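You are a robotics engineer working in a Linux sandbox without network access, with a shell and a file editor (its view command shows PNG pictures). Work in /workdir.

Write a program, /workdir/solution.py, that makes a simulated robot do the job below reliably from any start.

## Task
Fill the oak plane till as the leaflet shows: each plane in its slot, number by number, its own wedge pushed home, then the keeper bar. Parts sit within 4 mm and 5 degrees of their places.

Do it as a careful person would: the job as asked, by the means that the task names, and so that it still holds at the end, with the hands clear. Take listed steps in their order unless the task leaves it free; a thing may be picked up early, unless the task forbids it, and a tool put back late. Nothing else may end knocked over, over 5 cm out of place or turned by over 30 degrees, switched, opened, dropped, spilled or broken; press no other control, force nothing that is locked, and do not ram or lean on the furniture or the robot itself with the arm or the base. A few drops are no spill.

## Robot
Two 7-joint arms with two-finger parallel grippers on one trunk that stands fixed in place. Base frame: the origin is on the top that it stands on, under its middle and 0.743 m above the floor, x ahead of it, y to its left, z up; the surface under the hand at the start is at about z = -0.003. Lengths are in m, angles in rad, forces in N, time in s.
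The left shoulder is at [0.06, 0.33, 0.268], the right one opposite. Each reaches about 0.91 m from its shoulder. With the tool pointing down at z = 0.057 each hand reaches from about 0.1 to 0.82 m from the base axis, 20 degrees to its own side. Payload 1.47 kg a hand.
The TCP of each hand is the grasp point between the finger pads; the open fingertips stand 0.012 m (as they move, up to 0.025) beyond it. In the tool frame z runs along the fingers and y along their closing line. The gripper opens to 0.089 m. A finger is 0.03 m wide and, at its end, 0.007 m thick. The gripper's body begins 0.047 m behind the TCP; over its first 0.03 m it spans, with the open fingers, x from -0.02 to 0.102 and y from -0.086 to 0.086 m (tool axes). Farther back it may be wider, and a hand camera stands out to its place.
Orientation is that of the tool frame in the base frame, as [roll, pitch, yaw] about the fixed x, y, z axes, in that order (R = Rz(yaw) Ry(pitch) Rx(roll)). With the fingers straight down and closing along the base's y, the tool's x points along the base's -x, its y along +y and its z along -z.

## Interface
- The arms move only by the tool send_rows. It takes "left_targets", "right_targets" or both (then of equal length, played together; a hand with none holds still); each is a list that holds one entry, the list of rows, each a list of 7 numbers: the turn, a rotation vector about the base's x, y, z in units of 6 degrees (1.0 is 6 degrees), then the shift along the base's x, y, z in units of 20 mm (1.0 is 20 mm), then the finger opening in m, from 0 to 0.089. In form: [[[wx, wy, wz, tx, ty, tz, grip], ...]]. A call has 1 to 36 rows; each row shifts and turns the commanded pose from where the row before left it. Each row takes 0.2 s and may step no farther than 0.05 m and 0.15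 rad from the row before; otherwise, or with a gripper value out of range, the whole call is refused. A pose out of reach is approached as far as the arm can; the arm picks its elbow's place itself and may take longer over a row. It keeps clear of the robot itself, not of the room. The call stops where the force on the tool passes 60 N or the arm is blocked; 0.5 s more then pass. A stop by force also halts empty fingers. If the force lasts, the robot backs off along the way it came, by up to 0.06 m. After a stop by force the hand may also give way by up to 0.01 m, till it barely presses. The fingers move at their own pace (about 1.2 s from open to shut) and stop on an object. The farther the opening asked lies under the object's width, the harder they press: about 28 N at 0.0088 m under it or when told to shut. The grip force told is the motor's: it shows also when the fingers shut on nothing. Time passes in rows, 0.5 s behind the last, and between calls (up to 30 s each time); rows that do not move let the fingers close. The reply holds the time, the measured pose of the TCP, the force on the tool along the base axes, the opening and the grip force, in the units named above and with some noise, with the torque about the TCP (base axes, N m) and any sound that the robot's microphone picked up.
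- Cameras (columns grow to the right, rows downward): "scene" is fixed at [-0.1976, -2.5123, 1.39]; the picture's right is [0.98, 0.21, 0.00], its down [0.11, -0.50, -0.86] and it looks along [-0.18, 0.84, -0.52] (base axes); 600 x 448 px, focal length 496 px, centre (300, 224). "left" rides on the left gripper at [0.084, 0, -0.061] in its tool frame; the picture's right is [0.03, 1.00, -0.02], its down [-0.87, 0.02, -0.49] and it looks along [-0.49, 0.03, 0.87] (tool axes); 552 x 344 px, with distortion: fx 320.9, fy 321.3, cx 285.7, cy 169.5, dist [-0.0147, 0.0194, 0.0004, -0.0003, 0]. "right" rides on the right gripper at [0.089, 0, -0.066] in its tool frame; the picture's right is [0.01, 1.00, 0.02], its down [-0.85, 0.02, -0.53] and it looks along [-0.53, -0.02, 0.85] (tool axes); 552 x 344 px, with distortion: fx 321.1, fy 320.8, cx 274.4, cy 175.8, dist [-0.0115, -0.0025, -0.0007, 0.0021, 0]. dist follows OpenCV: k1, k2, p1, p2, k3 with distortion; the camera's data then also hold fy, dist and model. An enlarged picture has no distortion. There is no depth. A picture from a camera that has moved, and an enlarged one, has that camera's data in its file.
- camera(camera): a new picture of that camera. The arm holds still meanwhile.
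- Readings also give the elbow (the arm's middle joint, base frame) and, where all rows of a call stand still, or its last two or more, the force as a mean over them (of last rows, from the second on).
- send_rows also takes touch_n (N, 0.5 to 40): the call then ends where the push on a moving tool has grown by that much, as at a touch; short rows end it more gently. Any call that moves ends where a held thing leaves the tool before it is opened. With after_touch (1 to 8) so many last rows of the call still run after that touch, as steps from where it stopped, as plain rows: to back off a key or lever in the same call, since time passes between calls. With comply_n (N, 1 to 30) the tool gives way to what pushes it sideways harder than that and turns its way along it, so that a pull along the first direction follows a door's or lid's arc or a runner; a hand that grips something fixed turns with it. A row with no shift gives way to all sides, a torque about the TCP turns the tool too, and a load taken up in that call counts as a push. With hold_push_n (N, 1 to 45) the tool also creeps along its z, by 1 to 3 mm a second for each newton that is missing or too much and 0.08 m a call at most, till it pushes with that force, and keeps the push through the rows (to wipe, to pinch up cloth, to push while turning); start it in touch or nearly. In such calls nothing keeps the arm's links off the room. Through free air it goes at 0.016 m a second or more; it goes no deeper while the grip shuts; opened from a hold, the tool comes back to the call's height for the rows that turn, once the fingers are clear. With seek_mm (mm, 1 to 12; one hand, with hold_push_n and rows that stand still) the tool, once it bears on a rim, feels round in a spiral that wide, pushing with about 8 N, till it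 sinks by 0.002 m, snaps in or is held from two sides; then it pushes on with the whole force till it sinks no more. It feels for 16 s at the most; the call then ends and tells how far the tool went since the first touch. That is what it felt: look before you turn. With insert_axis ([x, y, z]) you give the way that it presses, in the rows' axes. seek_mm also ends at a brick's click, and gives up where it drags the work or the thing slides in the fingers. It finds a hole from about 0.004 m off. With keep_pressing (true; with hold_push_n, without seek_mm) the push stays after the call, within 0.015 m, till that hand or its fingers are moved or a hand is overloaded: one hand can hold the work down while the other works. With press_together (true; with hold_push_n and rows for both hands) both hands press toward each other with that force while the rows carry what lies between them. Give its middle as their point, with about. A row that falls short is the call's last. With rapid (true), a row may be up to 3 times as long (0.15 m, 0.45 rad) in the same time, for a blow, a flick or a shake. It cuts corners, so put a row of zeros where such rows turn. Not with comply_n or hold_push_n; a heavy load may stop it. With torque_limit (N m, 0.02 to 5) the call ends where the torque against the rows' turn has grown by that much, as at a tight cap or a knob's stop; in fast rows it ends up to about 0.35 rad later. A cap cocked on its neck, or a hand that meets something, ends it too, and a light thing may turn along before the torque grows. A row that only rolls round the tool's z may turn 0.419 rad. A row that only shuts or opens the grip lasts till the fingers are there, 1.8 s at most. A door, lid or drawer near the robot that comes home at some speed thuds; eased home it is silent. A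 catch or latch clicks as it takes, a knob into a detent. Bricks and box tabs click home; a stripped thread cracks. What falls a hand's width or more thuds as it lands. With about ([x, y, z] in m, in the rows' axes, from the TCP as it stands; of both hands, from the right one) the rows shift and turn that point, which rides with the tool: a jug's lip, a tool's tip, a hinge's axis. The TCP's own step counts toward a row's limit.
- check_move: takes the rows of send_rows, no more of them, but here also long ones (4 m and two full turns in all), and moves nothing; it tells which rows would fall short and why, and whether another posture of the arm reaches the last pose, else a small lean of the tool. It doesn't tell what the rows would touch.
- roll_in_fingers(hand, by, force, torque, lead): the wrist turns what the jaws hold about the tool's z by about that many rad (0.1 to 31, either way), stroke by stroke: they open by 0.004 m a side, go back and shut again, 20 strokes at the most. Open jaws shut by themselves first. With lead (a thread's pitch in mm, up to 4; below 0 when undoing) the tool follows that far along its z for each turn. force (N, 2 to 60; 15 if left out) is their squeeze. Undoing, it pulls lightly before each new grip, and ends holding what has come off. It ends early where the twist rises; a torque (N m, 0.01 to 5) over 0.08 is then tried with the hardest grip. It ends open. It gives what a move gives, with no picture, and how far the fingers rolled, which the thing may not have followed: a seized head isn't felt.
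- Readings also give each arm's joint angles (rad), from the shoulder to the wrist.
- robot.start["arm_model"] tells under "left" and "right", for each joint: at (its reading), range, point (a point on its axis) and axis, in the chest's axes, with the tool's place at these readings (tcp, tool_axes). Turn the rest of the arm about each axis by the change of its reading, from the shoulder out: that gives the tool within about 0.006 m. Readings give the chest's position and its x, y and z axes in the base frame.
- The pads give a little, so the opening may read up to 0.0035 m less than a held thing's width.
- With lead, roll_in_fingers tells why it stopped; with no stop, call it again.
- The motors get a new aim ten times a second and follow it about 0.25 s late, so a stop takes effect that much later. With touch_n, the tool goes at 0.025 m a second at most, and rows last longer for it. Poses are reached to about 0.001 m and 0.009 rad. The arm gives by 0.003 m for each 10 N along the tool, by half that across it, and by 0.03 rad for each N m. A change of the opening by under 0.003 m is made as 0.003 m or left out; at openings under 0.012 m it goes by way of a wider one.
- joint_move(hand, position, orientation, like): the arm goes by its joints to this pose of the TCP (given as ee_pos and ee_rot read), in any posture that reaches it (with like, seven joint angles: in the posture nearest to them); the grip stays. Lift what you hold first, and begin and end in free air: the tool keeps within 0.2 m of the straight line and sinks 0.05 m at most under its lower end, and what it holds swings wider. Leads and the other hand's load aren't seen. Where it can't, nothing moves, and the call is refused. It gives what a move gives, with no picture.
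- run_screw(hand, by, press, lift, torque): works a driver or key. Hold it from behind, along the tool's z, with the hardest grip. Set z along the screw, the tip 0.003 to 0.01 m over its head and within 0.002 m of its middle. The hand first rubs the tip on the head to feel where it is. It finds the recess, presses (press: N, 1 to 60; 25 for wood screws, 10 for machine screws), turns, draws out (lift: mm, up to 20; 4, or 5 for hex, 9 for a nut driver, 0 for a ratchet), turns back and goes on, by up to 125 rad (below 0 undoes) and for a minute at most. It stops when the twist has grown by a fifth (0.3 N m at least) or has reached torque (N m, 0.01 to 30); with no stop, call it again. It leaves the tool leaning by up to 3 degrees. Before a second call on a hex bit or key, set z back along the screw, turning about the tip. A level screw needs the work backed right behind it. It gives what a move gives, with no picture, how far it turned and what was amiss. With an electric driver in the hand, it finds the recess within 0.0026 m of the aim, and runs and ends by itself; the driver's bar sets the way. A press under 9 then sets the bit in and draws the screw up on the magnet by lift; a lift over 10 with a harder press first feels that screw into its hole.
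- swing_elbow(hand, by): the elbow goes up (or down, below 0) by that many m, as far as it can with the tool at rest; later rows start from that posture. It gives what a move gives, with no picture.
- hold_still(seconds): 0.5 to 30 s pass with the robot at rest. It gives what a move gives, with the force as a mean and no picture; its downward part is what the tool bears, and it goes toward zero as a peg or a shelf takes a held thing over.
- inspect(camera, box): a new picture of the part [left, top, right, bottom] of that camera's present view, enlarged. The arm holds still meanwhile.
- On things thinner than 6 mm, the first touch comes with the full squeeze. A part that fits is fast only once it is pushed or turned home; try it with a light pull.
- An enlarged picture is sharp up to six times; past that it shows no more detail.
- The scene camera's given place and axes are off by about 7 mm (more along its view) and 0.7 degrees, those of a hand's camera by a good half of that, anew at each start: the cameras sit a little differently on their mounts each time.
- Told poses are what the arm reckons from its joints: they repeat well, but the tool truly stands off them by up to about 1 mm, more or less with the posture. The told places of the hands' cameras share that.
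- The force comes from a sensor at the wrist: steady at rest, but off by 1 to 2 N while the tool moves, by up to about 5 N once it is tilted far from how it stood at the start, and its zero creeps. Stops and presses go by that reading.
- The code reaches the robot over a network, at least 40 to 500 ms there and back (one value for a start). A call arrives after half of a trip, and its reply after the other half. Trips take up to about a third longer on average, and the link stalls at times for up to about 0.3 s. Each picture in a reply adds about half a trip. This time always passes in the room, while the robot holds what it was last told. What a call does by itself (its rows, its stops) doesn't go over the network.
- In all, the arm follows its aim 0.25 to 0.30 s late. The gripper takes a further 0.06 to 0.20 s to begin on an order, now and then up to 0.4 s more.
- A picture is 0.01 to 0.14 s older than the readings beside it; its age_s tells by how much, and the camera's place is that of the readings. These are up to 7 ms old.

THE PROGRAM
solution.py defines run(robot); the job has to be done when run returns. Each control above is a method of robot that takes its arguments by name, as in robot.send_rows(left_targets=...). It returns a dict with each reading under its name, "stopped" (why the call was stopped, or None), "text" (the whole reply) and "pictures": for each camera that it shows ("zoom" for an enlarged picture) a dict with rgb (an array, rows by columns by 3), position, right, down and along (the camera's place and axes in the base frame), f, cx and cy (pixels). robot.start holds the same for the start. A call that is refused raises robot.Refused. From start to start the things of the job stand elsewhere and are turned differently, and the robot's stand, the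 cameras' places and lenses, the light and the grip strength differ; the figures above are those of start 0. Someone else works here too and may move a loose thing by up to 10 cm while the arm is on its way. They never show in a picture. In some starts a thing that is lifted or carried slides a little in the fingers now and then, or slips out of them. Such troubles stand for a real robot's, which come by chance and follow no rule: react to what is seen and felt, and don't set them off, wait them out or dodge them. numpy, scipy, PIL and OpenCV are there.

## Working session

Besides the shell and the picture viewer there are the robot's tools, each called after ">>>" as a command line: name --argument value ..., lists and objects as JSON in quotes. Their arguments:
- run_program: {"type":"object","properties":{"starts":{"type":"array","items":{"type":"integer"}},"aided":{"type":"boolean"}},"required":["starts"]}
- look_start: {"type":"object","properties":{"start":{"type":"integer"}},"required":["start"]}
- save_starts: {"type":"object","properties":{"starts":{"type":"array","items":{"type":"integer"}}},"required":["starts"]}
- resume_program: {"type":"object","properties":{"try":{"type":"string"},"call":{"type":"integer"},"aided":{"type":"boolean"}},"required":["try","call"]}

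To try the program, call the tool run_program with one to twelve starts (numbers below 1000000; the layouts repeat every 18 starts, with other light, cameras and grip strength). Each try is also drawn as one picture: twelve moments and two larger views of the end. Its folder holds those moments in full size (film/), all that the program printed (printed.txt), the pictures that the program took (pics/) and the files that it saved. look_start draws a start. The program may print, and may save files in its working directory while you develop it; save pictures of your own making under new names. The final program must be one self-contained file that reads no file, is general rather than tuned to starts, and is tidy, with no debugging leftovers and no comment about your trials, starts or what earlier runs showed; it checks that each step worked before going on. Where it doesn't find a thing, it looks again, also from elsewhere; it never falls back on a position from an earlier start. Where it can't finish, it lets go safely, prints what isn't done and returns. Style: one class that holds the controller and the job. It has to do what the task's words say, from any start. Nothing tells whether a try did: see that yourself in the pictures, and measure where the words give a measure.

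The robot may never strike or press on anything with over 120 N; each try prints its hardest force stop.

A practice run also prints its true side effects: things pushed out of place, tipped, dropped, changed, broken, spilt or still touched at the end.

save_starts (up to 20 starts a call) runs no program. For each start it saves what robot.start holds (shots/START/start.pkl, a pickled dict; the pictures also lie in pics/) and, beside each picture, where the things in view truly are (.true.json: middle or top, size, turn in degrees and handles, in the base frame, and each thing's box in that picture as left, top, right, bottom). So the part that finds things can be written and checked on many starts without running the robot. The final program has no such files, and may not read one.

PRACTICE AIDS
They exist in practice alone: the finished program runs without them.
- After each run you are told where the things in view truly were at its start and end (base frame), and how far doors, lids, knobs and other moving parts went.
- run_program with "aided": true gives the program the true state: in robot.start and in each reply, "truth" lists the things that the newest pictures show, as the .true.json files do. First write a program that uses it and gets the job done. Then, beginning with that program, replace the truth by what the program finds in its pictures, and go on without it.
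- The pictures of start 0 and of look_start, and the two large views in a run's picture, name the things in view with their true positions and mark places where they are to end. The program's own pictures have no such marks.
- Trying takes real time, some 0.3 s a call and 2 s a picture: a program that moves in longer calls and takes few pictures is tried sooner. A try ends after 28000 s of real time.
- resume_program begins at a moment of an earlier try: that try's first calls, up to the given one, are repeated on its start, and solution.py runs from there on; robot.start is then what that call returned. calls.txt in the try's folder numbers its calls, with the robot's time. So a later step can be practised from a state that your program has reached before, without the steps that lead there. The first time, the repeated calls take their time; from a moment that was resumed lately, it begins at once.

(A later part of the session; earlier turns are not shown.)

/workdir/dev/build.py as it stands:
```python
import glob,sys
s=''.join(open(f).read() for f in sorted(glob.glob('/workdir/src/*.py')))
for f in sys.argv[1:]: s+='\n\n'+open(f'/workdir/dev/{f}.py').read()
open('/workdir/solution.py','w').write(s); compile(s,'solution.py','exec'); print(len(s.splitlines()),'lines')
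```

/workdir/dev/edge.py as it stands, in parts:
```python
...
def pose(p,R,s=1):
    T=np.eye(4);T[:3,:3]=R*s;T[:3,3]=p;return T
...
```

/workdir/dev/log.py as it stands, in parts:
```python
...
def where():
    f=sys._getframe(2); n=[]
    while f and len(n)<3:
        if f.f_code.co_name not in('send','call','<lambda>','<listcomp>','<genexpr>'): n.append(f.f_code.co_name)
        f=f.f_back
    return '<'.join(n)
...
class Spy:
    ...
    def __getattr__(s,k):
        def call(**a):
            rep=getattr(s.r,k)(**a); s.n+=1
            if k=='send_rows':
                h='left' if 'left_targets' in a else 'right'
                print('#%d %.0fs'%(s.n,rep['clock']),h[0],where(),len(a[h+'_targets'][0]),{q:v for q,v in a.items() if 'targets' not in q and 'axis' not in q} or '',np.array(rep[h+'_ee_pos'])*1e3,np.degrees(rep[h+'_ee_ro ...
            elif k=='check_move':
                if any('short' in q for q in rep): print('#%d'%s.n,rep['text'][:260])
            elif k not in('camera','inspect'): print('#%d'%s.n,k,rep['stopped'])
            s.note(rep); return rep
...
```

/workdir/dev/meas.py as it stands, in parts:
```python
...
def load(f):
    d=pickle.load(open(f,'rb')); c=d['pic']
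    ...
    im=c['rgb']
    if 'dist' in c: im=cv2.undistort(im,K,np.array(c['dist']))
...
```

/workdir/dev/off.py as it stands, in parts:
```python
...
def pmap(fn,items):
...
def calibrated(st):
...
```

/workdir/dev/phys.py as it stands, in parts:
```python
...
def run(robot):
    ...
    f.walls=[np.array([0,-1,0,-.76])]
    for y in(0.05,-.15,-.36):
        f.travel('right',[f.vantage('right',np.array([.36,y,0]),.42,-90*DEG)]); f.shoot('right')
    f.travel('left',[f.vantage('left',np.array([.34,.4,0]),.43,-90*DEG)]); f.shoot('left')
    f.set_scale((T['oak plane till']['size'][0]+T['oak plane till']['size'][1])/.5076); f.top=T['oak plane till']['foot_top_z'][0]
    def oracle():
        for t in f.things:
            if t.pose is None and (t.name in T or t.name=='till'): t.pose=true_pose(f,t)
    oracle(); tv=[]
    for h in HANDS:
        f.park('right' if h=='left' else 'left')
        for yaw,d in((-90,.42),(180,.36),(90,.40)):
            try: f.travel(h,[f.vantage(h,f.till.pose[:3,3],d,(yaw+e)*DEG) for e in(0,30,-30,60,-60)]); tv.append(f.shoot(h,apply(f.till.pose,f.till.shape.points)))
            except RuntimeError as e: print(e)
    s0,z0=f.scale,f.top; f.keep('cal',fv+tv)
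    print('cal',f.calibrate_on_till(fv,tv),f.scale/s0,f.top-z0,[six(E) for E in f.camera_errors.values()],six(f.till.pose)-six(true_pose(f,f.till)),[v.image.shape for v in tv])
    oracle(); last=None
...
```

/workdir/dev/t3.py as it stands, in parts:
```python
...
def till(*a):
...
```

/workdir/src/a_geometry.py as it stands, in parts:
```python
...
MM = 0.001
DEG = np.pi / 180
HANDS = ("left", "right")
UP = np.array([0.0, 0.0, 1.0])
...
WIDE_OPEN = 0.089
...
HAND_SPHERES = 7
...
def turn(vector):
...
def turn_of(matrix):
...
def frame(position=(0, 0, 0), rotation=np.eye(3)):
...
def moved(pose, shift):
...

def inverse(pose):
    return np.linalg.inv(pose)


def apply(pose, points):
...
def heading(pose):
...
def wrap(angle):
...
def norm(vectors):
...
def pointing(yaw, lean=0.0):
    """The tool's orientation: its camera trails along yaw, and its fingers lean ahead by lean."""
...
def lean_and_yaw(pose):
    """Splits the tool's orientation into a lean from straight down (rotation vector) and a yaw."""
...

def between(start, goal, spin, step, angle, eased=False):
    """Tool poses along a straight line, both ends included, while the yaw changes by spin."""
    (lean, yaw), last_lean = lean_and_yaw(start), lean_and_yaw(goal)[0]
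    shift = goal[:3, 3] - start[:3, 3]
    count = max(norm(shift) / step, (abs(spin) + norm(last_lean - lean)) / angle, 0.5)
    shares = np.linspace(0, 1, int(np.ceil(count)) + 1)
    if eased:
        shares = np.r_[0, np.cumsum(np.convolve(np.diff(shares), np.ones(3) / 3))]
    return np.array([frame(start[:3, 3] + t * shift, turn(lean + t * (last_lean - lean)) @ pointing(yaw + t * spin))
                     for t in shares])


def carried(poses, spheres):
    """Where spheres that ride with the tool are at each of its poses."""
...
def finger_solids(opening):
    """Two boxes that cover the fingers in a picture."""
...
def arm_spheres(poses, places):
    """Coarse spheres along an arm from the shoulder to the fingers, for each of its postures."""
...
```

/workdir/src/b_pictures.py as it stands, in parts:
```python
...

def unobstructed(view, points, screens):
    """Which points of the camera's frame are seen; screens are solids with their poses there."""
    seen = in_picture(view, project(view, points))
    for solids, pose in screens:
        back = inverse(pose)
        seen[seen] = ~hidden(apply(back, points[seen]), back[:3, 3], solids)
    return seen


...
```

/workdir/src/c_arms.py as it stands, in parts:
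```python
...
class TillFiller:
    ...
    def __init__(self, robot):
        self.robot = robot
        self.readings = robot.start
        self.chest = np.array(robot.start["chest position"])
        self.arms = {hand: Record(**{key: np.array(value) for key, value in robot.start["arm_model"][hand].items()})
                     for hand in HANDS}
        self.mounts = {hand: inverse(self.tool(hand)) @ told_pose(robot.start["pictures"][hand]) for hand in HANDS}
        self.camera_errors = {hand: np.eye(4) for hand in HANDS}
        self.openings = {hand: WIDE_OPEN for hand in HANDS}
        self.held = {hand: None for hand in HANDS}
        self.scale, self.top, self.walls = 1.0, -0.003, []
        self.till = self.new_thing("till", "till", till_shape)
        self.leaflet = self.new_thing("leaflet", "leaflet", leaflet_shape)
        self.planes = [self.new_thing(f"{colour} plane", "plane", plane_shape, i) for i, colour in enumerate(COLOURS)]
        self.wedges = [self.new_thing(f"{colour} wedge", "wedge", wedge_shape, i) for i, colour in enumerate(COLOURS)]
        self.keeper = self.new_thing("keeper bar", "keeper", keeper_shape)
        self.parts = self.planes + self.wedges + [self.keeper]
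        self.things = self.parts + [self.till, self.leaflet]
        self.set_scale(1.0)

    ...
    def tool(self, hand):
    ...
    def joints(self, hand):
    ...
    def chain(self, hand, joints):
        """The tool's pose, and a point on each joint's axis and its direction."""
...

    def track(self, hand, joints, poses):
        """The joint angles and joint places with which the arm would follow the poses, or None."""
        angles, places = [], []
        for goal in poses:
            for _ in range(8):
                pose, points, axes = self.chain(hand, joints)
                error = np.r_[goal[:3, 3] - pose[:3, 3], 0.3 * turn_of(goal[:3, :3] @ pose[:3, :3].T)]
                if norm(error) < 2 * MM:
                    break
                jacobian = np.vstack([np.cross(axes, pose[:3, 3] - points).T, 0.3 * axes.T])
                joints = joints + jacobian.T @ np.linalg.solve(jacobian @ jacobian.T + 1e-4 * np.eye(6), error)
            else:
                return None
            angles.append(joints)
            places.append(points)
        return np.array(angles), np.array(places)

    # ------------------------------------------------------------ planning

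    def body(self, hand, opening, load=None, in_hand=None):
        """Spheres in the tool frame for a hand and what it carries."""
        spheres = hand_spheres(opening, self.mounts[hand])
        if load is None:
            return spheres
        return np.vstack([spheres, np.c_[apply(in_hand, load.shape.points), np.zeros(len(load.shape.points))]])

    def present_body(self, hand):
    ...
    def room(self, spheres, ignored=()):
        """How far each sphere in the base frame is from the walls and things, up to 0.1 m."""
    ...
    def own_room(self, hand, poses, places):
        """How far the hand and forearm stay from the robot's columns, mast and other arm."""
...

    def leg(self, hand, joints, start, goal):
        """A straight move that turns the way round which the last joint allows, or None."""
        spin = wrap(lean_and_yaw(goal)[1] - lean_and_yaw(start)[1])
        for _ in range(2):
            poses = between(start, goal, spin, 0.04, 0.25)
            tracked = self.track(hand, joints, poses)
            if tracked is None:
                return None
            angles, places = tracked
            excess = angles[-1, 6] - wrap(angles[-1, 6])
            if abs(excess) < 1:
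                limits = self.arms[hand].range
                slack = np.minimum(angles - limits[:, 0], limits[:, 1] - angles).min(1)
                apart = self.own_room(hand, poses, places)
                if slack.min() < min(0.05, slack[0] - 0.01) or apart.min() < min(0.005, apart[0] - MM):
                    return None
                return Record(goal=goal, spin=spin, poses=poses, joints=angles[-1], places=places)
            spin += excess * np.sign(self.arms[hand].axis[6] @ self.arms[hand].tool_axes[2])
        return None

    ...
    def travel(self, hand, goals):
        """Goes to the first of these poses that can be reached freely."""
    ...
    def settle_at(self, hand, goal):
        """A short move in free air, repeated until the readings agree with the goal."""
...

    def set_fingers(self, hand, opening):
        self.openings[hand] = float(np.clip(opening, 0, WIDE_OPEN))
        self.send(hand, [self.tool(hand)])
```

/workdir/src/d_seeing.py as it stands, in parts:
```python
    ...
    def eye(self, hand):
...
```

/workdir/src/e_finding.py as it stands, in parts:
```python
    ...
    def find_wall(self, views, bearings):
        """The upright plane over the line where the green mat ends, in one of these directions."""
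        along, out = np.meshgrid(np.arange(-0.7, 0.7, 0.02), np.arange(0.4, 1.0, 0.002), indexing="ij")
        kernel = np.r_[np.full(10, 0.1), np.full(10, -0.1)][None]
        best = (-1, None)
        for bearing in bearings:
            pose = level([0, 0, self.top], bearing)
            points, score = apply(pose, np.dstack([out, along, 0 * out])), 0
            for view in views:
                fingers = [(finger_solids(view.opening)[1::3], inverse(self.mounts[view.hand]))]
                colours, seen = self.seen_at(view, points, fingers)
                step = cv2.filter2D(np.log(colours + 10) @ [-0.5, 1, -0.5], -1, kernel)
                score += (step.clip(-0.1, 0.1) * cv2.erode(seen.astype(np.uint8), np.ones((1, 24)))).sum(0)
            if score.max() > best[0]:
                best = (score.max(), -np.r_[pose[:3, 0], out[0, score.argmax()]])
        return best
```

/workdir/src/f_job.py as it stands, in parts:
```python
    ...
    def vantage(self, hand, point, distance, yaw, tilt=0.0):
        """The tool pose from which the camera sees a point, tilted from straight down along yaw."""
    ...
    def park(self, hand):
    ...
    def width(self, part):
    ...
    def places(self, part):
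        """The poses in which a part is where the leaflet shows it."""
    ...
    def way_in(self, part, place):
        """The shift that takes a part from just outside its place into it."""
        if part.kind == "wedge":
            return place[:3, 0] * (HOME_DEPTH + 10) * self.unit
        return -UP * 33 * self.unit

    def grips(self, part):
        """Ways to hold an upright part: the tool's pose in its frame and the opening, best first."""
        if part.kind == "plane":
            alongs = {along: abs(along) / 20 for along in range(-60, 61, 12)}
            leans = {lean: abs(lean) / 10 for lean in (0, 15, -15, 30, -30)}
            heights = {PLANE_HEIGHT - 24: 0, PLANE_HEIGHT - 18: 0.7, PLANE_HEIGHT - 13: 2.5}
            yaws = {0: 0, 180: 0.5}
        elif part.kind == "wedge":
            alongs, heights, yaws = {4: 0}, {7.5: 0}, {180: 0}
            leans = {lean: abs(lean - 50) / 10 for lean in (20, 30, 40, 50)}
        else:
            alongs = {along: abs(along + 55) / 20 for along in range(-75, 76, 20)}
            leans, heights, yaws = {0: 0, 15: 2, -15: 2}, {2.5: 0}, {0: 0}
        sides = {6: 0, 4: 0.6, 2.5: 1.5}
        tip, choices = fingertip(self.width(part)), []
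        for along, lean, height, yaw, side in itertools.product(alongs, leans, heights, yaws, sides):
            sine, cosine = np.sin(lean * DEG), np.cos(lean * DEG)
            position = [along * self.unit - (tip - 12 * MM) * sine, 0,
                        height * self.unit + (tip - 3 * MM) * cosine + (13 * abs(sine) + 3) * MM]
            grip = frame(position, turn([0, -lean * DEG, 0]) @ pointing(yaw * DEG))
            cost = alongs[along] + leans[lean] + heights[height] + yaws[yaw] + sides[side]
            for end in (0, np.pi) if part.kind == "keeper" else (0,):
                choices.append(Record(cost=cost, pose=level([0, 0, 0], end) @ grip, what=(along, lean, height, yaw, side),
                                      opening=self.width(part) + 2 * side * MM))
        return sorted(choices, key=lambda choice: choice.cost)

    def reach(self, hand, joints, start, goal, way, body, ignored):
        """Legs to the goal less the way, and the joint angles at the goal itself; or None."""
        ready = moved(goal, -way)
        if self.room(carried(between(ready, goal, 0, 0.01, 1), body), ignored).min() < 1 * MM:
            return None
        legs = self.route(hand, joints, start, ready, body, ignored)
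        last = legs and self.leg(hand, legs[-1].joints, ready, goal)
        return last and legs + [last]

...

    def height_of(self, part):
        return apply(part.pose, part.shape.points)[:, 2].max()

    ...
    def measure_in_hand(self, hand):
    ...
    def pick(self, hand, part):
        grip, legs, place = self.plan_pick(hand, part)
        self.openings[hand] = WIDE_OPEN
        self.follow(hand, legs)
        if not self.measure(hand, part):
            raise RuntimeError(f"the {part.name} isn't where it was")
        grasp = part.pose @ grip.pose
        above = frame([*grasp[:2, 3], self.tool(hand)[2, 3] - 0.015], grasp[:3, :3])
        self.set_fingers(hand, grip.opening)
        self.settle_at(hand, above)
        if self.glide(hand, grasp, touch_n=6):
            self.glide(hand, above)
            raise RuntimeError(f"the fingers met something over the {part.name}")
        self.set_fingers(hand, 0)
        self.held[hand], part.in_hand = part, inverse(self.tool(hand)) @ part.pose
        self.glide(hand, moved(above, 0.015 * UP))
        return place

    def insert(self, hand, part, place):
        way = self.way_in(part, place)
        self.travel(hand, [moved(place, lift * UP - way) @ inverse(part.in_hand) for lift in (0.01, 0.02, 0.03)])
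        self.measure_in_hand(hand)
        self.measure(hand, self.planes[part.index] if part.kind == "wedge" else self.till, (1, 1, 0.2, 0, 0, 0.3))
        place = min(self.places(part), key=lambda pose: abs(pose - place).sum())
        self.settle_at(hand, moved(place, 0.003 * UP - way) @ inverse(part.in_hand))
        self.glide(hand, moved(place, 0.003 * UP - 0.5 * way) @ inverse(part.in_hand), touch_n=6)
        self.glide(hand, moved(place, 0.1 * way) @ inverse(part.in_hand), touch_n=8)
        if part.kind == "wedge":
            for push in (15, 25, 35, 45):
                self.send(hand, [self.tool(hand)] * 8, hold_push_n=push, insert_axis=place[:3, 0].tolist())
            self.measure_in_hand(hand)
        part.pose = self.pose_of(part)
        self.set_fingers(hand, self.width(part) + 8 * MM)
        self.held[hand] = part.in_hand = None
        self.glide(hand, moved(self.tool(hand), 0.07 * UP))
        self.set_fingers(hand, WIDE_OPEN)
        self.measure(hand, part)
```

View /workdir/pics/m1.png

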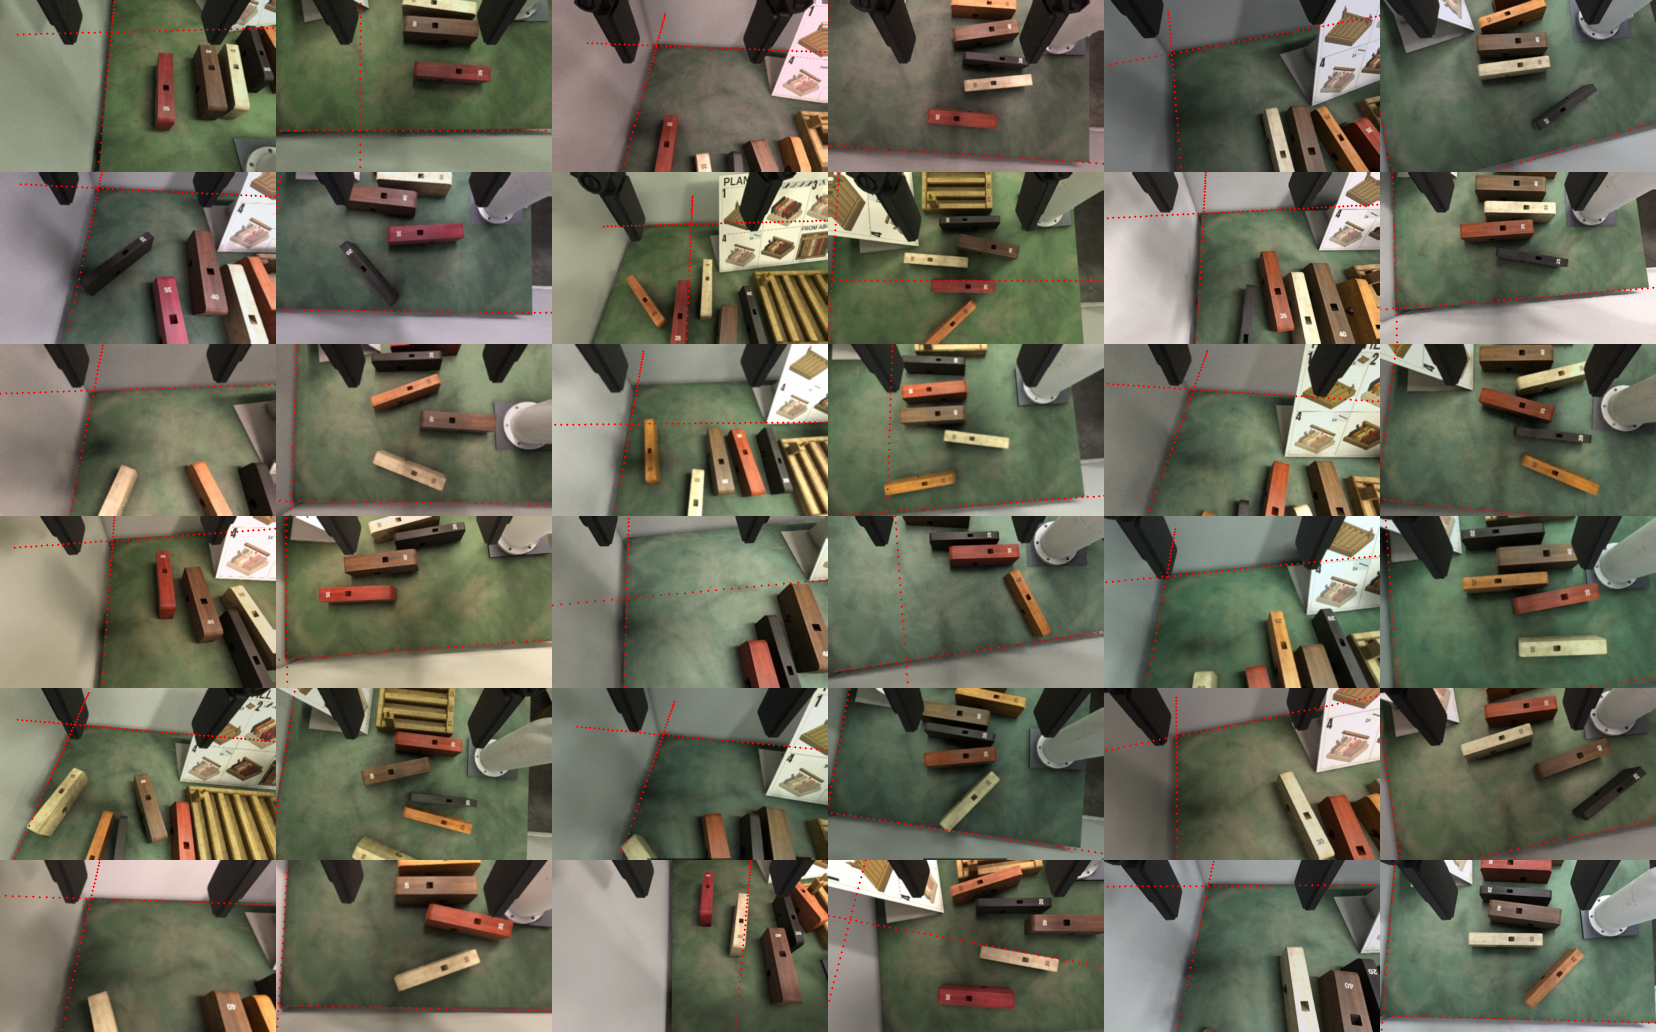

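```bash
cd /workdir && python3 - <<'E'
p='src/e_finding.py'; s=open(p).read()
s=s.replace('''        kernel = np.r_[np.full(10, 0.1), np.full(10, -0.1)][None]
''','')
s=s.replace('''                step = cv2.filter2D(np.log(colours + 10) @ [-0.5, 1, -0.5], -1, kernel)
                score += (step.clip(-0.1, 0.1) * cv2.erode(seen.astype(np.uint8), np.ones((1, 24)))).sum(0)
''','''                seen = cv2.erode(seen.astype(np.uint8), np.ones((1, 15))) > 0
                green = np.where(seen, cv2.blur(greenness(colours), (11, 1)), np.nan)
                beyond = np.fmax.accumulate(green[:, ::-1], axis=1)[:, ::-1]
                score += np.nansum((green[:, :-12] - beyond[:, 12:]).clip(-0.1, 0.1), axis=0)
''').replace("out[0, score.argmax()]","out[0, score.argmax() + 6]").replace("finger_solids(view.opening)[1::3]","finger_solids(view.opening)")
open(p,'w').write(s)
p='src/b_pictures.py'; s=open(p).read()
s=s.replace('''def unobstructed(''','''def greenness(colours):
    return np.log(colours + 10) @ [-0.5, 1, -0.5]


def unobstructed(''')
open(p,'w').write(s)
E
python3 dev/t10.py | sort -n
```

```text
0 left 6.5  90.0 deg 0.696  front 0.5 -2.0 0.786 start hand to wall 0.088 nearest plane centre 0.150 till yaw 2 till-wall 0.617 0.438 1.0s
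1 left 5.6  86.0 deg 0.712  front 4.7 -3.0 0.744 start hand to wall 0.164 nearest plane centre 0.110 till yaw -4 till-wall 0.616 0.408 0.9s
2 left 3.4  98.0 deg 0.642  front 2.8 6.0 0.736 start hand to wall 0.166 nearest plane centre 0.109 till yaw 6 till-wall 0.615 0.409 0.9s
3 left 9.2  88.0 deg 0.678  front 2.8 -3.0 0.744 start hand to wall 0.154 nearest plane centre 0.121 till yaw -2 till-wall 0.624 0.413 1.0s
4 left 1.7  83.0 deg 0.842  front 4.5 -5.0 0.734 start hand to wall 0.292 nearest plane centre 0.134 till yaw -5 till-wall 0.617 0.407 1.0s
5 left 10.1  92.0 deg 0.610  front 10.2 3.0 0.720 start hand to wall 0.103 nearest plane centre 0.122 till yaw 3 till-wall 0.614 0.411 1.0s
6 left 5.2  90.0 deg 0.536  front 8.1 0.0 0.722 start hand to wall 0.167 nearest plane centre 0.096 till yaw 1 till-wall 0.619 0.406 0.5s
7 left 4.1  89.0 deg 0.704  front 0.7 -1.0 0.748 start hand to wall 0.188 nearest plane centre 0.088 till yaw 0 till-wall 0.612 0.400 0.9s
8 left 2.8  90.0 deg 0.638  front 5.2 2.0 0.734 start hand to wall 0.205 nearest plane centre 0.124 till yaw 1 till-wall 0.618 0.409 0.6s
9 left 6.8  90.0 deg 0.634  front 7.3 0.0 0.734 start hand to wall 0.108 nearest plane centre 0.157 till yaw 0 till-wall 0.612 0.405 0.9s
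10 left 6.8  96.0 deg 0.584  front 0.7 8.0 0.784 start hand to wall 0.121 nearest plane centre 0.105 till yaw 6 till-wall 0.617 0.425 0.8s
11 left 1.5  94.0 deg 0.630  front 2.9 4.0 0.700 start hand to wall 0.212 nearest plane centre 0.124 till yaw 3 till-wall 0.604 0.410 0.6s
12 left 1.8  88.0 deg 0.756  front 7.1 -1.0 0.730 start hand to wall 0.295 nearest plane centre 0.087 till yaw -2 till-wall 0.620 0.408 0.7s
13 left 5.7  85.0 deg 0.634  front 6.0 -4.0 0.746 start hand to wall 0.153 nearest plane centre 0.107 till yaw -5 till-wall 0.619 0.411 0.6s
14 left 3.6  97.0 deg 0.620  front 3.7 8.0 0.776 start hand to wall 0.162 nearest plane centre 0.094 till yaw 6 till-wall 0.612 0.425 0.8s
15 left 5.3  94.0 deg 0.616  front 5.0 5.0 0.728 start hand to wall 0.134 nearest plane centre 0.103 till yaw 5 till-wall 0.619 0.400 0.9s
16 left 3.4  96.0 deg 0.824  front 3.0 7.0 0.752 start hand to wall 0.105 nearest plane centre 0.131 till yaw 7 till-wall 0.618 0.415 1.0s
17 left 6.1  84.0 deg 0.648  front 4.9 -5.0 0.698 start hand to wall 0.125 nearest plane centre 0.128 till yaw -6 till-wall 0.616 0.410 0.6s
```

```bash
cd /workdir && cat >> dev/off.py <<'E'
class Fake:
    Refused=ValueError
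    def __init__(s,f): s.f=f; s.start=f.robot.start; s.rep=dict(s.start); s.nrows=0
    def check_move(s,**k): return {}
    def send_rows(s,**k):
        h='left' if 'left_targets' in k else 'right'; T=s.f.tool(h); q=s.f.joints(h); r=dict(s.rep)
        for row in k[h+'_targets'][0]:
            assert norm(row[:3])*6*DEG<=.15 and norm(row[3:6])<=2.5,row
            T=frame(T[:3,3]+np.array(row[3:6])*.02,turn(np.array(row[:3])*6*DEG)@T[:3,:3]); q=s.f.track(h,q,[T])[0][0]; s.nrows+=1
        r.update({h+'_ee_pos':T[:3,3],h+'_ee_rot':Rotation.from_matrix(T[:3,:3]).as_euler('xyz'),h+'_joint angles':q,h+'_gripper_width':row[6] or s.width,'stopped':None}); s.rep=r
        return r
def world(st):
    f,V,P=calibrated(st); f.walls=pickle.load(open('/workdir/dev/walls.pkl','rb'))[st]; f.robot=Fake(f)
    for t in f.things: t.pose=P.get(t.name)
    return f
E
cat > dev/t11.py <<'E'
from off import *
def one(st):
    f=world(st); out=[]
    for p in f.planes: p.pose=f.places(p)[0]
    for h in HANDS[::-1]:
        try: f.park(h)
        except RuntimeError as e: out.append(str(e))
    for w in f.wedges:
        if w.pose is None: out.append('  missing '+w.name); continue
        line='%2d %-6s head (%.2f %.2f) %4.0f '%(st,w.name[:6],*w.pose[:2,3],heading(w.pose)/DEG)
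        for h in('right','left'):
            for yaw,leans in((180,(0,10,20,30,40,50)),(0,(0,10,20,30))):
                for lean in leans:
                    g=frame([.004,0,.035],turn([0,-lean*DEG,0])@pointing(yaw*DEG)); body=f.body(h,f.width(w)+.008)
                    a=f.reach(h,f.joints(h),f.tool(h),w.pose@g,-.05*UP,body,[w]); pl=f.places(w)[0]
                    b=f.reach(h,f.joints(h),f.tool(h),pl@g,f.way_in(w,pl),body,[w])
                    line+='.pi#'[bool(a)+2*bool(b)]
                line+=' '
            line+='| '
        out.append(line)
    return '\n'.join(out)
t=time.time(); print('\n'.join(pmap(one,range(18))),time.time()-t)
E
python3 dev/t11.py
```

```text
 0 black  head (0.27 -0.11)    9 pp#### pp## | pi#iii #### | 
 0 orange head (0.29 -0.25)    9 piiiii #iii | .iiiii iiii | 
 0 cream  head (0.51 -0.12)  -78 p###ii #### | .###ii i### | 
 0 red we head (0.28 -0.20)    9 p#iiii ##ii | piiiii #### | 
 0 brown  head (0.27 -0.16)    9 p##iii ##ii | piiiii #### | 
 1 black  head (0.30 -0.10)   -8 p##iii ###i | ###iii pppi | 
 1 orange head (0.28 -0.23)   -8 p#iiii #iii | ####ii pp## | 
 1 cream  head (0.28 -0.19)   -8 p###ii ##ii | ###iii #### | 
 1 red we head (0.27 -0.27)   -8 piiiii #iii | iiiiii iiii | 
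 1 brown  head (0.29 -0.14)   -8 p##### #### | ####ii #### | 
 2 black  head (0.47 -0.14)  -97 #####i #### | #####i #### | 
 2 orange head (0.26 -0.11)   -1 ###### #### | #iiiii #### | 
 2 cream  head (0.25 -0.28)   -1 iiiiii iiii | iiiiii iiii | 
 2 red we head (0.26 -0.19)   -1 ##iiii #iii | iiiiii #### | 
 2 brown  head (0.26 -0.15)   -1 ####ii ##ii | iiiiii #### | 
 3 black  head (0.27 -0.28)   -2 piiiii #iii | .iiiii i##i | 
 3 orange head (0.28 -0.14)   -2 .iiiii iiii | .iiiii iiii | 
 3 cream  head (0.43 -0.21)  -72 p##iii #iii | .##iii iiii | 
 3 red we head (0.28 -0.23)   -2 piiiii #iii | piiiii #### | 
 3 brown  head (0.28 -0.19)   -2 p##iii ##ii | p#iiii #### | 
 4 black  head (0.27 -0.13) -166 pppp.. pppp | p##### pppp | 
 4 orange head (0.24 -0.01) -166 ppppp. pppp | p####i pp#p | 
 4 cream  head (0.28 -0.17) -166 pp#iii pp## | .iii## iiii | 
 4 red we head (0.44 -0.08)  -86 p####i ##ii | p####i ###i | 
 4 brown  head (0.25 -0.05) -166 p##### #### | p##### #### | 
 5 black  head (0.28 -0.31)    3 piiiii #iii | .iiiii iiii | 
 5 orange head (0.42 -0.21)  -88 p#iiii iiii | .#iiii iiii | 
 5 cream  head (0.42 -0.35)  -16 p####i #### | .iiiii iiii | 
 5 red we head (0.28 -0.27)    3 piiiii #iii | .iiiii i##i | 
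 5 brown  head (0.27 -0.23)    3 p#iiii #iii | .iiiii #### | 
 6 black  head (0.22 -0.40)   19 .iiiii iiii | .iiiii iiii | 
 6 orange head (0.19 -0.29)   19 .iiii. iiii | piiiii iiii | 
 6 cream  head (0.24 -0.43)   19 .iiiii #iii | .iiiii iiii | 
 6 red we head (0.21 -0.36)   19 .iiiii iiii | .iiiii iiii | 
 6 brown  head (0.20 -0.32)   19 .iiiii iiii | .iiiii iiii | 
 7 black  head (0.29 -0.24)   10 p.iiii p.ii | .iiiii iii. | 
 7 orange head (0.45 -0.15)   55 p##### i### | piiiii #iii | 
 7 cream  head (0.44 -0.28)   73 p##### #### | .iiiii iiii | 
 7 red we head (0.28 -0.21)   10 p#iiii ##ii | .iiiii #### | 
 7 brown  head (0.27 -0.17)   10 p##iii ##ii | piiiii #### | 
 8 black  head (0.23 -0.29)   -2 .iiiii iiii | .iiiii iiii | 
 8 orange head (0.23 -0.16)   -2 p##iii #iii | .iiiii #### | 
 8 cream  head (0.23 -0.34)   -2 .iiiii iiii | .iiiii iiii | 
 8 red we head (0.23 -0.25)   -2 .iiiii iiii | .iiiii ###i | 
 8 brown  head (0.51 -0.17) -106 p###ii ##ii | .i##ii iiii | 
 9 black  head (0.25 -0.28)   -2 .iiiii iiii | .iiiii i##i | 
 9 orange head (0.26 -0.16)   -2 p###ii ##ii | p#iiii #### | 
 9 cream  head (0.25 -0.32)   -2 .iiiii iiii | .iiiii iiii | 
 9 red we head (0.25 -0.24)   -2 piiiii iiii | .iiiii #### | 
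 9 brown  head (0.26 -0.20)   -2 p#iiii #iii | .iiiii #### | 
10 black  head (0.31 -0.29)   -1 p#iiii ##ii | .iiiii iii# | 
10 orange head (0.31 -0.18)   -1 #####i ###i | p#iiii #### | 
10 cream  head (0.50 -0.25)  100 ###### #### | .iiiii iiii | 
10 red we head (0.31 -0.25)   -1 ##iiii ##ii | .iiiii i### | 
10 brown  head (0.31 -0.21)   -1 ###iii ##ii | piiiii #### | 
11 black  head (0.25 -0.30)   12 .iiiii iiii | .iiiii iiii | 
11 orange head (0.23 -0.17)   12 p#iiii #iii | .iiiii #### | 
11 cream  head (0.26 -0.34)   12 .iiiii #iii | .iiiii iiii | 
11 red we head (0.25 -0.26)   12 .iiiii iiii | .iiiii ###i | 
11 brown  head (0.40 -0.18)  -70 p#iiii iiii | p#iiii iiii | 
12 black  head (0.29 -0.20)   -1 ppp.ii pp.. | .iiiii .i## | 
12 orange head (0.29 -0.06)   -1 p#ii## ##ii | p#iiii ##ii | 
12 cream  head (0.29 -0.11)   -1 p##### #### | p#iiii #### | 
12 red we head (0.29 -0.24)   -1 piiiii #iii | .iiiii iiii | 
12 brown  head (0.29 -0.15)   -1 p####i #### | p#iiii #### | 
13 black  head (0.25 -0.35)    7 .iiiii iiii | .iiiii iii. | 
13 orange head (0.24 -0.23)    7 piiiii iiii | .iiiii ###i | 
13 cream  head (0.43 -0.31)  -99 p####i ###i | .ii##i iii# | 
13 red we head (0.24 -0.27)    7 .iiiii iiii | .iiiii ###i | 
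13 brown  head (0.25 -0.31)    7 .iiiii iiii | .iiiii iiii | 
14 black  head (0.51 -0.31)   71 p##### #### | .iiiii iii. | 
14 orange head (0.39 -0.16)  175 p###ii #### | p#iiii ##ii | 
14 cream  head (0.39 -0.21)  175 p##iii #### | piiiii #iii | 
14 red we head (0.37 -0.34)  175 piii## #### | .iiiii iiii | 
14 brown  head (0.38 -0.25)  175 p#iii# #### | .iiiii iiii | 
15 black  head (0.28 -0.31)    9 piiiii #iii | .iiiii iiii | 
15 orange head (0.26 -0.19)    9 p#iiii #iii | p#iiii #### | 
15 cream  head (0.43 -0.29)   79 p##### #### | .iiiii iiii | 
15 red we head (0.27 -0.27)    9 piiiii #iii | .iiiii i##i | 
15 brown  head (0.26 -0.23)    9 piiiii #iii | p#iiii #### | 
16 black  head (0.51 -0.06)    0 pppppp pppp | p###ii #### | 
16 orange head (0.21 0.02)   15 pppp.. pppp | .iiiii ###p | 
16 cream  head (0.43 -0.20)   35 ppppp# pppp | .iiiii iii. | 
16 red we head (0.23 -0.06)   15 pp#### pp## | .iiiii ###p | 
16 brown  head (0.22 -0.02)   15 p##### #### | .iiiii ###p | 
17 black  head (0.39 -0.34)   36 p##### #### | .iiiii iiii | 
17 orange head (0.22 -0.18)   -6 p#iiii #iii | .iiiii ##ii | 
17 cream  head (0.21 -0.35)   -6 .iiiii iiii | .iiiii iiii | 
17 red we head (0.22 -0.27)   -6 .iiiii iiii | .iiiii ##ii | 
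17 brown  head (0.22 -0.22)   -6 piiiii iiii | piiiii #### |  129.25977540016174
```

```bash
cd /workdir && cat > dev/t12.py <<'E'
from off import *
f=world(1); h='right'
for hh in HANDS: f.park(hh)
for yaw,d in((-90,.42),(180,.36),(90,.40)):
    f.travel(h,[f.vantage(h,f.till.pose[:3,3],d,yaw*DEG)]); print(f.joints(h))
a=f.tool(h); b=frame([.28,-.43,.36],pointing(-90*DEG))
for spin in(np.pi,-np.pi):
    P=between(a,b,spin,.04,.25); q,pl=f.track(h,f.joints(h),P); print(q[::3],f.own_room(h,P,pl),f.room(carried(P,f.present_body(h))).min(1))
print(f.arms[h].range.T, f.leg(h,f.joints(h),a,b))
E
python3 dev/t12.py | head -40
```

```text
[ 0.44 -0.36  0.27  2.23  0.49  1.02 -1.07]
[-0.07 -0.49  1.16  2.23  0.1   0.92  1.04]
[-1.47 -0.89  1.91  0.96  0.51  2.01  2.26]
[[-1.47 -0.89  1.91  0.96  0.51  2.01  2.26]
 [-0.91 -0.44  1.65  1.67  0.19  1.67  1.64]
 [-0.12 -0.45  0.79  2.05  0.11  1.57  0.9 ]
 [ 0.09 -0.68  0.35  2.28  0.06  1.57  0.04]
 [ 0.22 -0.83 -0.05  2.37 -0.12  1.63 -0.76]
 [ 0.36 -0.93 -0.42  2.29 -0.34  1.72 -1.52]] [0.05 0.04 0.05 0.08 0.12 0.13 0.13 0.14 0.16 0.16 0.15 0.15 0.15 0.14 0.14 0.16] [0.1 0.1 0.1 0.1 0.1 0.1 0.1 0.1 0.1 0.1 0.1 0.1 0.1 0.1 0.1 0.1]
[[-1.47 -0.89  1.91  0.96  0.51  2.01  2.26]
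 [-0.92 -0.73  1.46  1.65  0.43  1.75  2.68]
 [-0.67 -0.89  1.01  2.02  0.48  1.72  3.  ]
 [-0.73 -1.08  0.73  2.25  0.48  1.76  3.26]
 [-0.96 -1.11  0.54  2.34  0.42  1.77  3.5 ]
 [-1.29 -0.95  0.45  2.29  0.37  1.74  3.77]] [ 0.05  0.03  0.03  0.03  0.03  0.03  0.03  0.04  0.03  0.03  0.02  0.01  0.   -0.    0.01  0.03] [0.1 0.1 0.1 0.1 0.1 0.1 0.1 0.1 0.1 0.1 0.1 0.1 0.1 0.1 0.1 0.1]
[[-3.05 -2.02 -3.05 -0.05 -3.05 -1.66 -3.05]
 [ 3.05  2.06  3.05  3.16  3.05  3.11  3.05]] namespace(goal=array([[-0.  ,  1.  ,  0.  ,  0.28],
       [ 1.  ,  0.  ,  0.  , -0.43],
       [ 0.  ,  0.  , -1.  ,  0.36],
       [ 0.  ,  0.  ,  0.  ,  1.  ]]), spin=np.float64(3.1415926535897567), poses=array([[[ 0.  , -1.  ,  0.  ,  0.34],
        [-0.91, -0.  , -0.41,  0.13],
        [ 0.41,  0.  , -0.91,  0.3 ],
        [ 0.  ,  0.  ,  0.  ,  1.  ]],

       [[ 0.21, -0.98,  0.  ,  0.33],
        [-0.9 , -0.19, -0.38,  0.09],
        [ 0.38,  0.08, -0.92,  0.3 ],
        [ 0.  ,  0.  ,  0.  ,  1.  ]],

       [[ 0.41, -0.91,  0.  ,  0.33],
        [-0.85, -0.38, -0.36,  0.05],
        [ 0.33,  0.15, -0.93,  0.31],
        [ 0.  ,  0.  ,  0.  ,  1.  ]],

       [[ 0.59, -0.81,  0.  ,  0.33],
        [-0.76, -0.55, -0.33,  0.02],
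        [ 0.27,  0.2 , -0.94,  0.31],
        [ 0.  ,  0.  ,  0.  ,  1.  ]],

       [[ 0.74, -0.67,  0.  ,  0.32],
```

```bash
cd /workdir && python3 - <<'E'
p='src/c_arms.py'; s=open(p).read()
a=s.index('    def track('); b=s.index('    # ------------------------------------------------------------ planning')
s=s[:a]+'''    def track(self, hand, joints, poses, moving=np.ones(7)):
        """The joint angles with which the arm would follow the poses, or None."""
        angles = []
        for goal in poses:
            for _ in range(8):
                pose, points, axes = self.chain(hand, joints)
                error = np.r_[goal[:3, 3] - pose[:3, 3], 0.3 * turn_of(goal[:3, :3] @ pose[:3, :3].T)]
                if norm(error) < 0.3 * MM:
                    break
                jacobian = np.vstack([np.cross(axes, pose[:3, 3] - points).T, 0.3 * axes.T]) * moving
                joints = joints + jacobian.T @ np.linalg.solve(jacobian @ jacobian.T + 1e-4 * np.eye(6), error)
            else:
                return None
            angles.append(joints)
        return np.array(angles)

    def posture(self, hand, goal):
        """The joint angles that reach a pose with the elbow up, or None."""
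        arm = self.arms[hand]
        wrist = apply(goal, [0, 0, -0.25]) - arm.point[0]
        joints = np.array([np.sign(arm.axis[0, 2]) * np.arctan2(wrist[1], wrist[0]), 0, 0, 2, 0, np.pi - 2, 0])
        spin = lean_and_yaw(goal)[1] - lean_and_yaw(self.chain(hand, joints)[0])[1]
        joints[6] = -np.sign(arm.axis[6] @ arm.tool_axes[2]) * spin
        way = between(self.chain(hand, joints)[0], goal, 0.15, 0.5)
        angles = self.track(hand, joints, way, moving=np.arange(7) != 2)
        return None if angles is None else wrap(angles[-1])

'''+s[b:]
a=s.index('    def leg('); b=s.index('    def set_fingers')
s=s[:a]+'''    def leg(self, hand, angles, body, ignored, straight):
        """A stretch of a move through these joint angles with the room it has; None if the arm can't."""
        if angles is None:
            return None
        poses, places, _ = map(np.array, zip(*(self.chain(hand, joints) for joints in angles)))
        limits = self.arms[hand].range
        slack = np.minimum(angles - limits[:, 0], limits[:, 1] - angles).min(1)
        apart = self.own_room(hand, poses, places)
        if slack[-1] < 0.04 or slack.min() < 0 or apart[-1] < 0 or apart.min() < min(0, apart[0] - MM):
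            return None
        room = np.minimum(self.room(carried(poses, body), ignored).min(1),
                          self.room(arm_spheres(poses, places)[:, :-HAND_SPHERES], ignored).min(1))
        return Record(goal=poses[-1], joints=angles[-1], room=room, straight=straight)

    def line(self, hand, joints, goal, body, ignored=()):
        """A leg on which the tool goes straight to the goal."""
        angles = self.track(hand, joints, between(self.chain(hand, joints)[0], goal, 0.015, 0.15))
        return self.leg(hand, angles, body, ignored, straight=True)

    def swing(self, hand, joints, last, body, ignored):
        """A leg on which the joints turn evenly to the last angles."""
        count = int(abs((last - joints) * [4, 4, 3, 4, 2, 2, 1]).max() / 0.15) + 2
        return self.leg(hand, np.linspace(joints, last, count), body, ignored, straight=False)

    def route(self, hand, joints, goal, body, ignored=()):
        """Legs that lead up, across and down to the goal without touching anything, or None."""
        start, last = self.chain(hand, joints)[0], self.posture(hand, goal)
        there = last is not None and self.leg(hand, last[None], body, ignored, straight=True)
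        if not there or there.room[0] < 2 * MM:
            return None
        needed = min(0.012, there.room[0] - MM, self.room(carried(start[None], body), ignored).min() - MM)
        lowest = min((body[:, :3] @ pose[2, :3] - body[:, 3]).min() for pose in (start, goal))
        height = max(start[2, 3], self.top + 0.1 - lowest if norm((goal - start)[:2, 3]) > 0.05 else 0)
        hub = self.posture(hand, frame([0.33, 0.6 * self.arms[hand].point[0, 1], 0.3], pointing(np.pi)))
        for extra, wrists in ((0, ()), (0.045, ()), (0.1, ()), (0.17, ()), (0.1, (joints[6], last[6]))):
            rise = self.line(hand, joints, raised(start, min(height + extra, 0.3)), body, ignored)
            over = self.posture(hand, raised(goal, min(height + extra, 0.3)))
            if rise is None or over is None:
                continue
            stops = [rise.joints, *(np.r_[hub[:6], wrist] for wrist in wrists), over]
            legs = [rise] + [self.swing(hand, a, b, body, ignored) for a, b in zip(stops, stops[1:])]
            legs.append(self.line(hand, over, goal, body, ignored))
            if all(leg and leg.room.min() >= needed for leg in legs):
                return legs
        return None

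    # ------------------------------------------------------------ moving

    def rows(self, hand, poses):
        poses = [self.aims[hand], *poses]
        return [np.r_[turn_of(b[:3, :3] @ a[:3, :3].T) / (6 * DEG), (b - a)[:3, 3] / 0.02, self.openings[hand]].tolist()
                for a, b in zip(poses, poses[1:])]

    def note(self, hand, reply, aim):
        """Keeps the readings, and the commanded pose, which the arm meets only to about a millimetre."""
        self.readings = reply
        miss = inverse(aim) @ self.tool(hand)
        shift, spin = (error * max(0.2, 1 - play / (norm(error) + 1e-9))
                       for error, play in ((miss[:3, 3], 1.2 * MM), (turn_of(miss), 0.01)))
        self.aims[hand] = self.tool(hand) if reply["stopped"] else aim @ frame(shift, turn(spin))
        return reply["stopped"]

    def send(self, hand, poses, **options):
        """Moves the tool through the poses, a row each. Tells why it was stopped, if it was."""
        for part in np.array_split(poses, -(-len(poses) // 36)):
            reply = self.robot.send_rows(**{f"{hand}_targets": [self.rows(hand, part)]}, **options)
            if self.note(hand, reply, part[-1]):
                break
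        return self.readings["stopped"]

    def glide(self, hand, goal, step=0.012, **options):
        """A straight move."""
        return self.send(hand, between(self.aims[hand], goal, step, 0.1, eased=step > 0.02)[1:], **options)

    def move(self, hand, goal, step=0.012):
        """A straight move through free air."""
        if self.glide(hand, goal, step) or not close(self.tool(hand), goal, 6, 3):
            raise RuntimeError(f"the {hand} arm didn't get there: {self.readings['stopped'] or 'it fell short'}")

    def follow(self, hand, legs):
        for leg in legs:
            if abs(leg.joints - self.joints(hand)).max() < 0.01:
                continue
            if leg.straight:
                self.move(hand, leg.goal, 0.04 if leg.room.min() > 0.015 else 0.015)
                continue
            try:
                reply = self.robot.joint_move(
                    hand=hand, position=leg.goal[:3, 3].tolist(), like=leg.joints.tolist(),
                    orientation=Rotation.from_matrix(leg.goal[:3, :3]).as_euler("xyz").tolist())
            except self.robot.Refused as refusal:
                raise RuntimeError(f"the {hand} arm can't swing there: {refusal}") from None
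            if self.note(hand, reply, leg.goal):
                raise RuntimeError(f"the {hand} arm didn't get there: {reply['stopped']}")

    def travel(self, hand, goals):
        """Goes to the first of these poses that can be reached freely."""
        for goal in goals:
            legs = self.route(hand, self.joints(hand), goal, self.present_body(hand))
            if legs:
                return self.follow(hand, legs)
        raise RuntimeError(f"the {hand} arm has no free way")

'''+s[b:]
s=s.replace("self.send(hand, [self.tool(hand)])","self.send(hand, [self.aims[hand]])")
s=s.replace("        self.held = {","        self.aims = {hand: self.tool(hand) for hand in HANDS}\n        self.held = {")
open(p,'w').write(s)

p='src/a_geometry.py'; s=open(p).read()
s=s.replace('''def between(start, goal, spin, step, angle, eased=False):
    """Tool poses along a straight line, both ends included, while the yaw changes by spin."""
    (lean, yaw), last_lean = lean_and_yaw(start), lean_and_yaw(goal)[0]
    shift = goal[:3, 3] - start[:3, 3]
    count = max(norm(shift) / step, (abs(spin) + norm(last_lean - lean)) / angle, 0.5)
''','''def between(start, goal, step, angle, eased=False):
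    """Poses along a straight line, both ends included."""
    shift, spin = (goal - start)[:3, 3], turn_of(goal[:3, :3] @ start[:3, :3].T)
    count = max(norm(shift) / step, norm(spin) / angle, 0.5)
''').replace('''    return np.array([frame(start[:3, 3] + t * shift, turn(lean + t * (last_lean - lean)) @ pointing(yaw + t * spin))
                     for t in shares])''','''    return np.array([frame(start[:3, 3] + t * shift, turn(t * spin) @ start[:3, :3]) for t in shares])''')
s=s.replace('''def inverse(pose):''','''def raised(pose, height):
    return moved(pose, max(height - pose[2, 3], 0) * UP)


def close(first, second, millimetres, degrees):
    difference = inverse(first) @ second
    return norm(difference[:3, 3]) < millimetres * MM and norm(turn_of(difference)) < degrees * DEG


def inverse(pose):''')
open(p,'w').write(s)

p='src/f_job.py'; s=open(p).read()
a=s.index('    def reach('); b=s.index('    def height_of')
s=s[:a]+'''    def reach(self, hand, joints, goal, way, body, ignored):
        """Legs to the goal less the way, and a last one to the goal itself; or None."""
        ready = moved(goal, -way)
        if self.room(carried(between(ready, goal, 0.01, 1), body), ignored).min() < 1 * MM:
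            return None
        last = self.posture(hand, goal)
        if last is None or not self.line(hand, last, goal, body, ignored):
            return None
        legs = self.route(hand, joints, ready, body, ignored)
        last = legs and self.line(hand, legs[-1].joints, goal, body, ignored)
        return last and legs + [last]

    def plan_pick(self, hand, part):
        for grip in self.grips(part):
            grasp = part.pose @ grip.pose
            way = -UP * (self.height_of(part) - grasp[2, 3] + 0.05)
            fetch = self.reach(hand, self.joints(hand), grasp, way, self.body(hand, grip.opening), [part])
            for place in self.places(part) if fetch else ():
                body = self.body(hand, self.width(part) + 6 * MM)
                if self.reach(hand, fetch[-2].joints, place @ grip.pose, self.way_in(part, place), body, [part]):
                    print(grip.what)
                    return grip, fetch[:-1], place
        raise RuntimeError(f"no way to hold the {part.name}")

'''+s[b:]
s=s.replace("self.settle_at(","self.move(").replace("        self.openings[hand] = WIDE_OPEN\n        self.follow(hand, legs)","        self.set_fingers(hand, grip.opening)\n        self.follow(hand, legs)").replace("        self.set_fingers(hand, grip.opening)\n        self.move(hand, above)","        self.move(hand, above)")
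s=s.replace("leans = {lean: abs(lean - 50) / 10 for lean in (20, 30, 40, 50)}","leans = {lean: abs(lean - 50) / 10 for lean in (0, 10, 20, 30, 40, 50)}").replace("{7.5: 0}, {180: 0}","{7.5: 0}, {180: 0, 0: 10}")
s=s.replace('''        self.glide(hand, moved(place, 0.003 * UP - 0.5 * way) @ inverse(part.in_hand), touch_n=6)
''','''        if part.kind == "wedge":
            self.move(hand, moved(place, 0.005 * UP - 0.88 * way) @ inverse(part.in_hand))
            start = self.aims[hand]
            self.send(hand, [moved(start, place[:3, :3] @ [0.7 * MM * k, 1.3 * MM * (-1) ** k, 0]) for k in range(14)], touch_n=5)
            self.measure_in_hand(hand)
        self.glide(hand, moved(place, 0.002 * UP - 0.5 * way) @ inverse(part.in_hand), touch_n=6)
''').replace("[self.tool(hand)] * 8","[self.aims[hand]] * 8").replace("for push in (15, 25, 35, 45)","for push in (8, 15, 25, 35)")
open(p,'w').write(s)
p='dev/log.py'; s=open(p).read()
s=s.replace("            elif k not in('camera','inspect')","            elif k=='joint_move': print('#%d %.0fs'%(s.n,rep['clock']),a['hand'][0],'swing',where(),np.array(rep[a['hand']+'_ee_pos'])*1e3,'dq %.2f'%abs(np.subtract(rep[a['hand']+'_joint angles'],a['like'])).max(),'F',rep[a['hand']+'_contact_force'],'g %.1f'%(rep[a['hand']+'_gripper_width']*1e3),rep['stopped'] or '',*[f'{q}:{v}' for q,v in rep.items() if 'sound' in q or 'heard' in q])\n            elif k not in('camera','inspect')").replace("rep['stopped'] or '',*[f'{q}:{v}' for q,v in rep.items() if 'sound' in q or 'short'","(rep['stopped'] or '')[:75],*[f'{q}:{v}' for q,v in rep.items() if 'sound' in q or 'short'")
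open(p,'w').write(s)
import pickle
W=pickle.load(open('dev/walls.pkl','rb'))
p='dev/phys.py'; s=open(p).read()
s=s.replace("    oracle(); tv=[]","    oracle(); tv=[]; f.walls=[-np.r_[f.till.pose[:3,i],f.till.pose[:3,i]@f.till.pose[:3,3]+d] for i,d in((0,.41),(1,.617))]")
open(p,'w').write(s)
E
python3 dev/build.py log phys
```

```text
1135 lines
```

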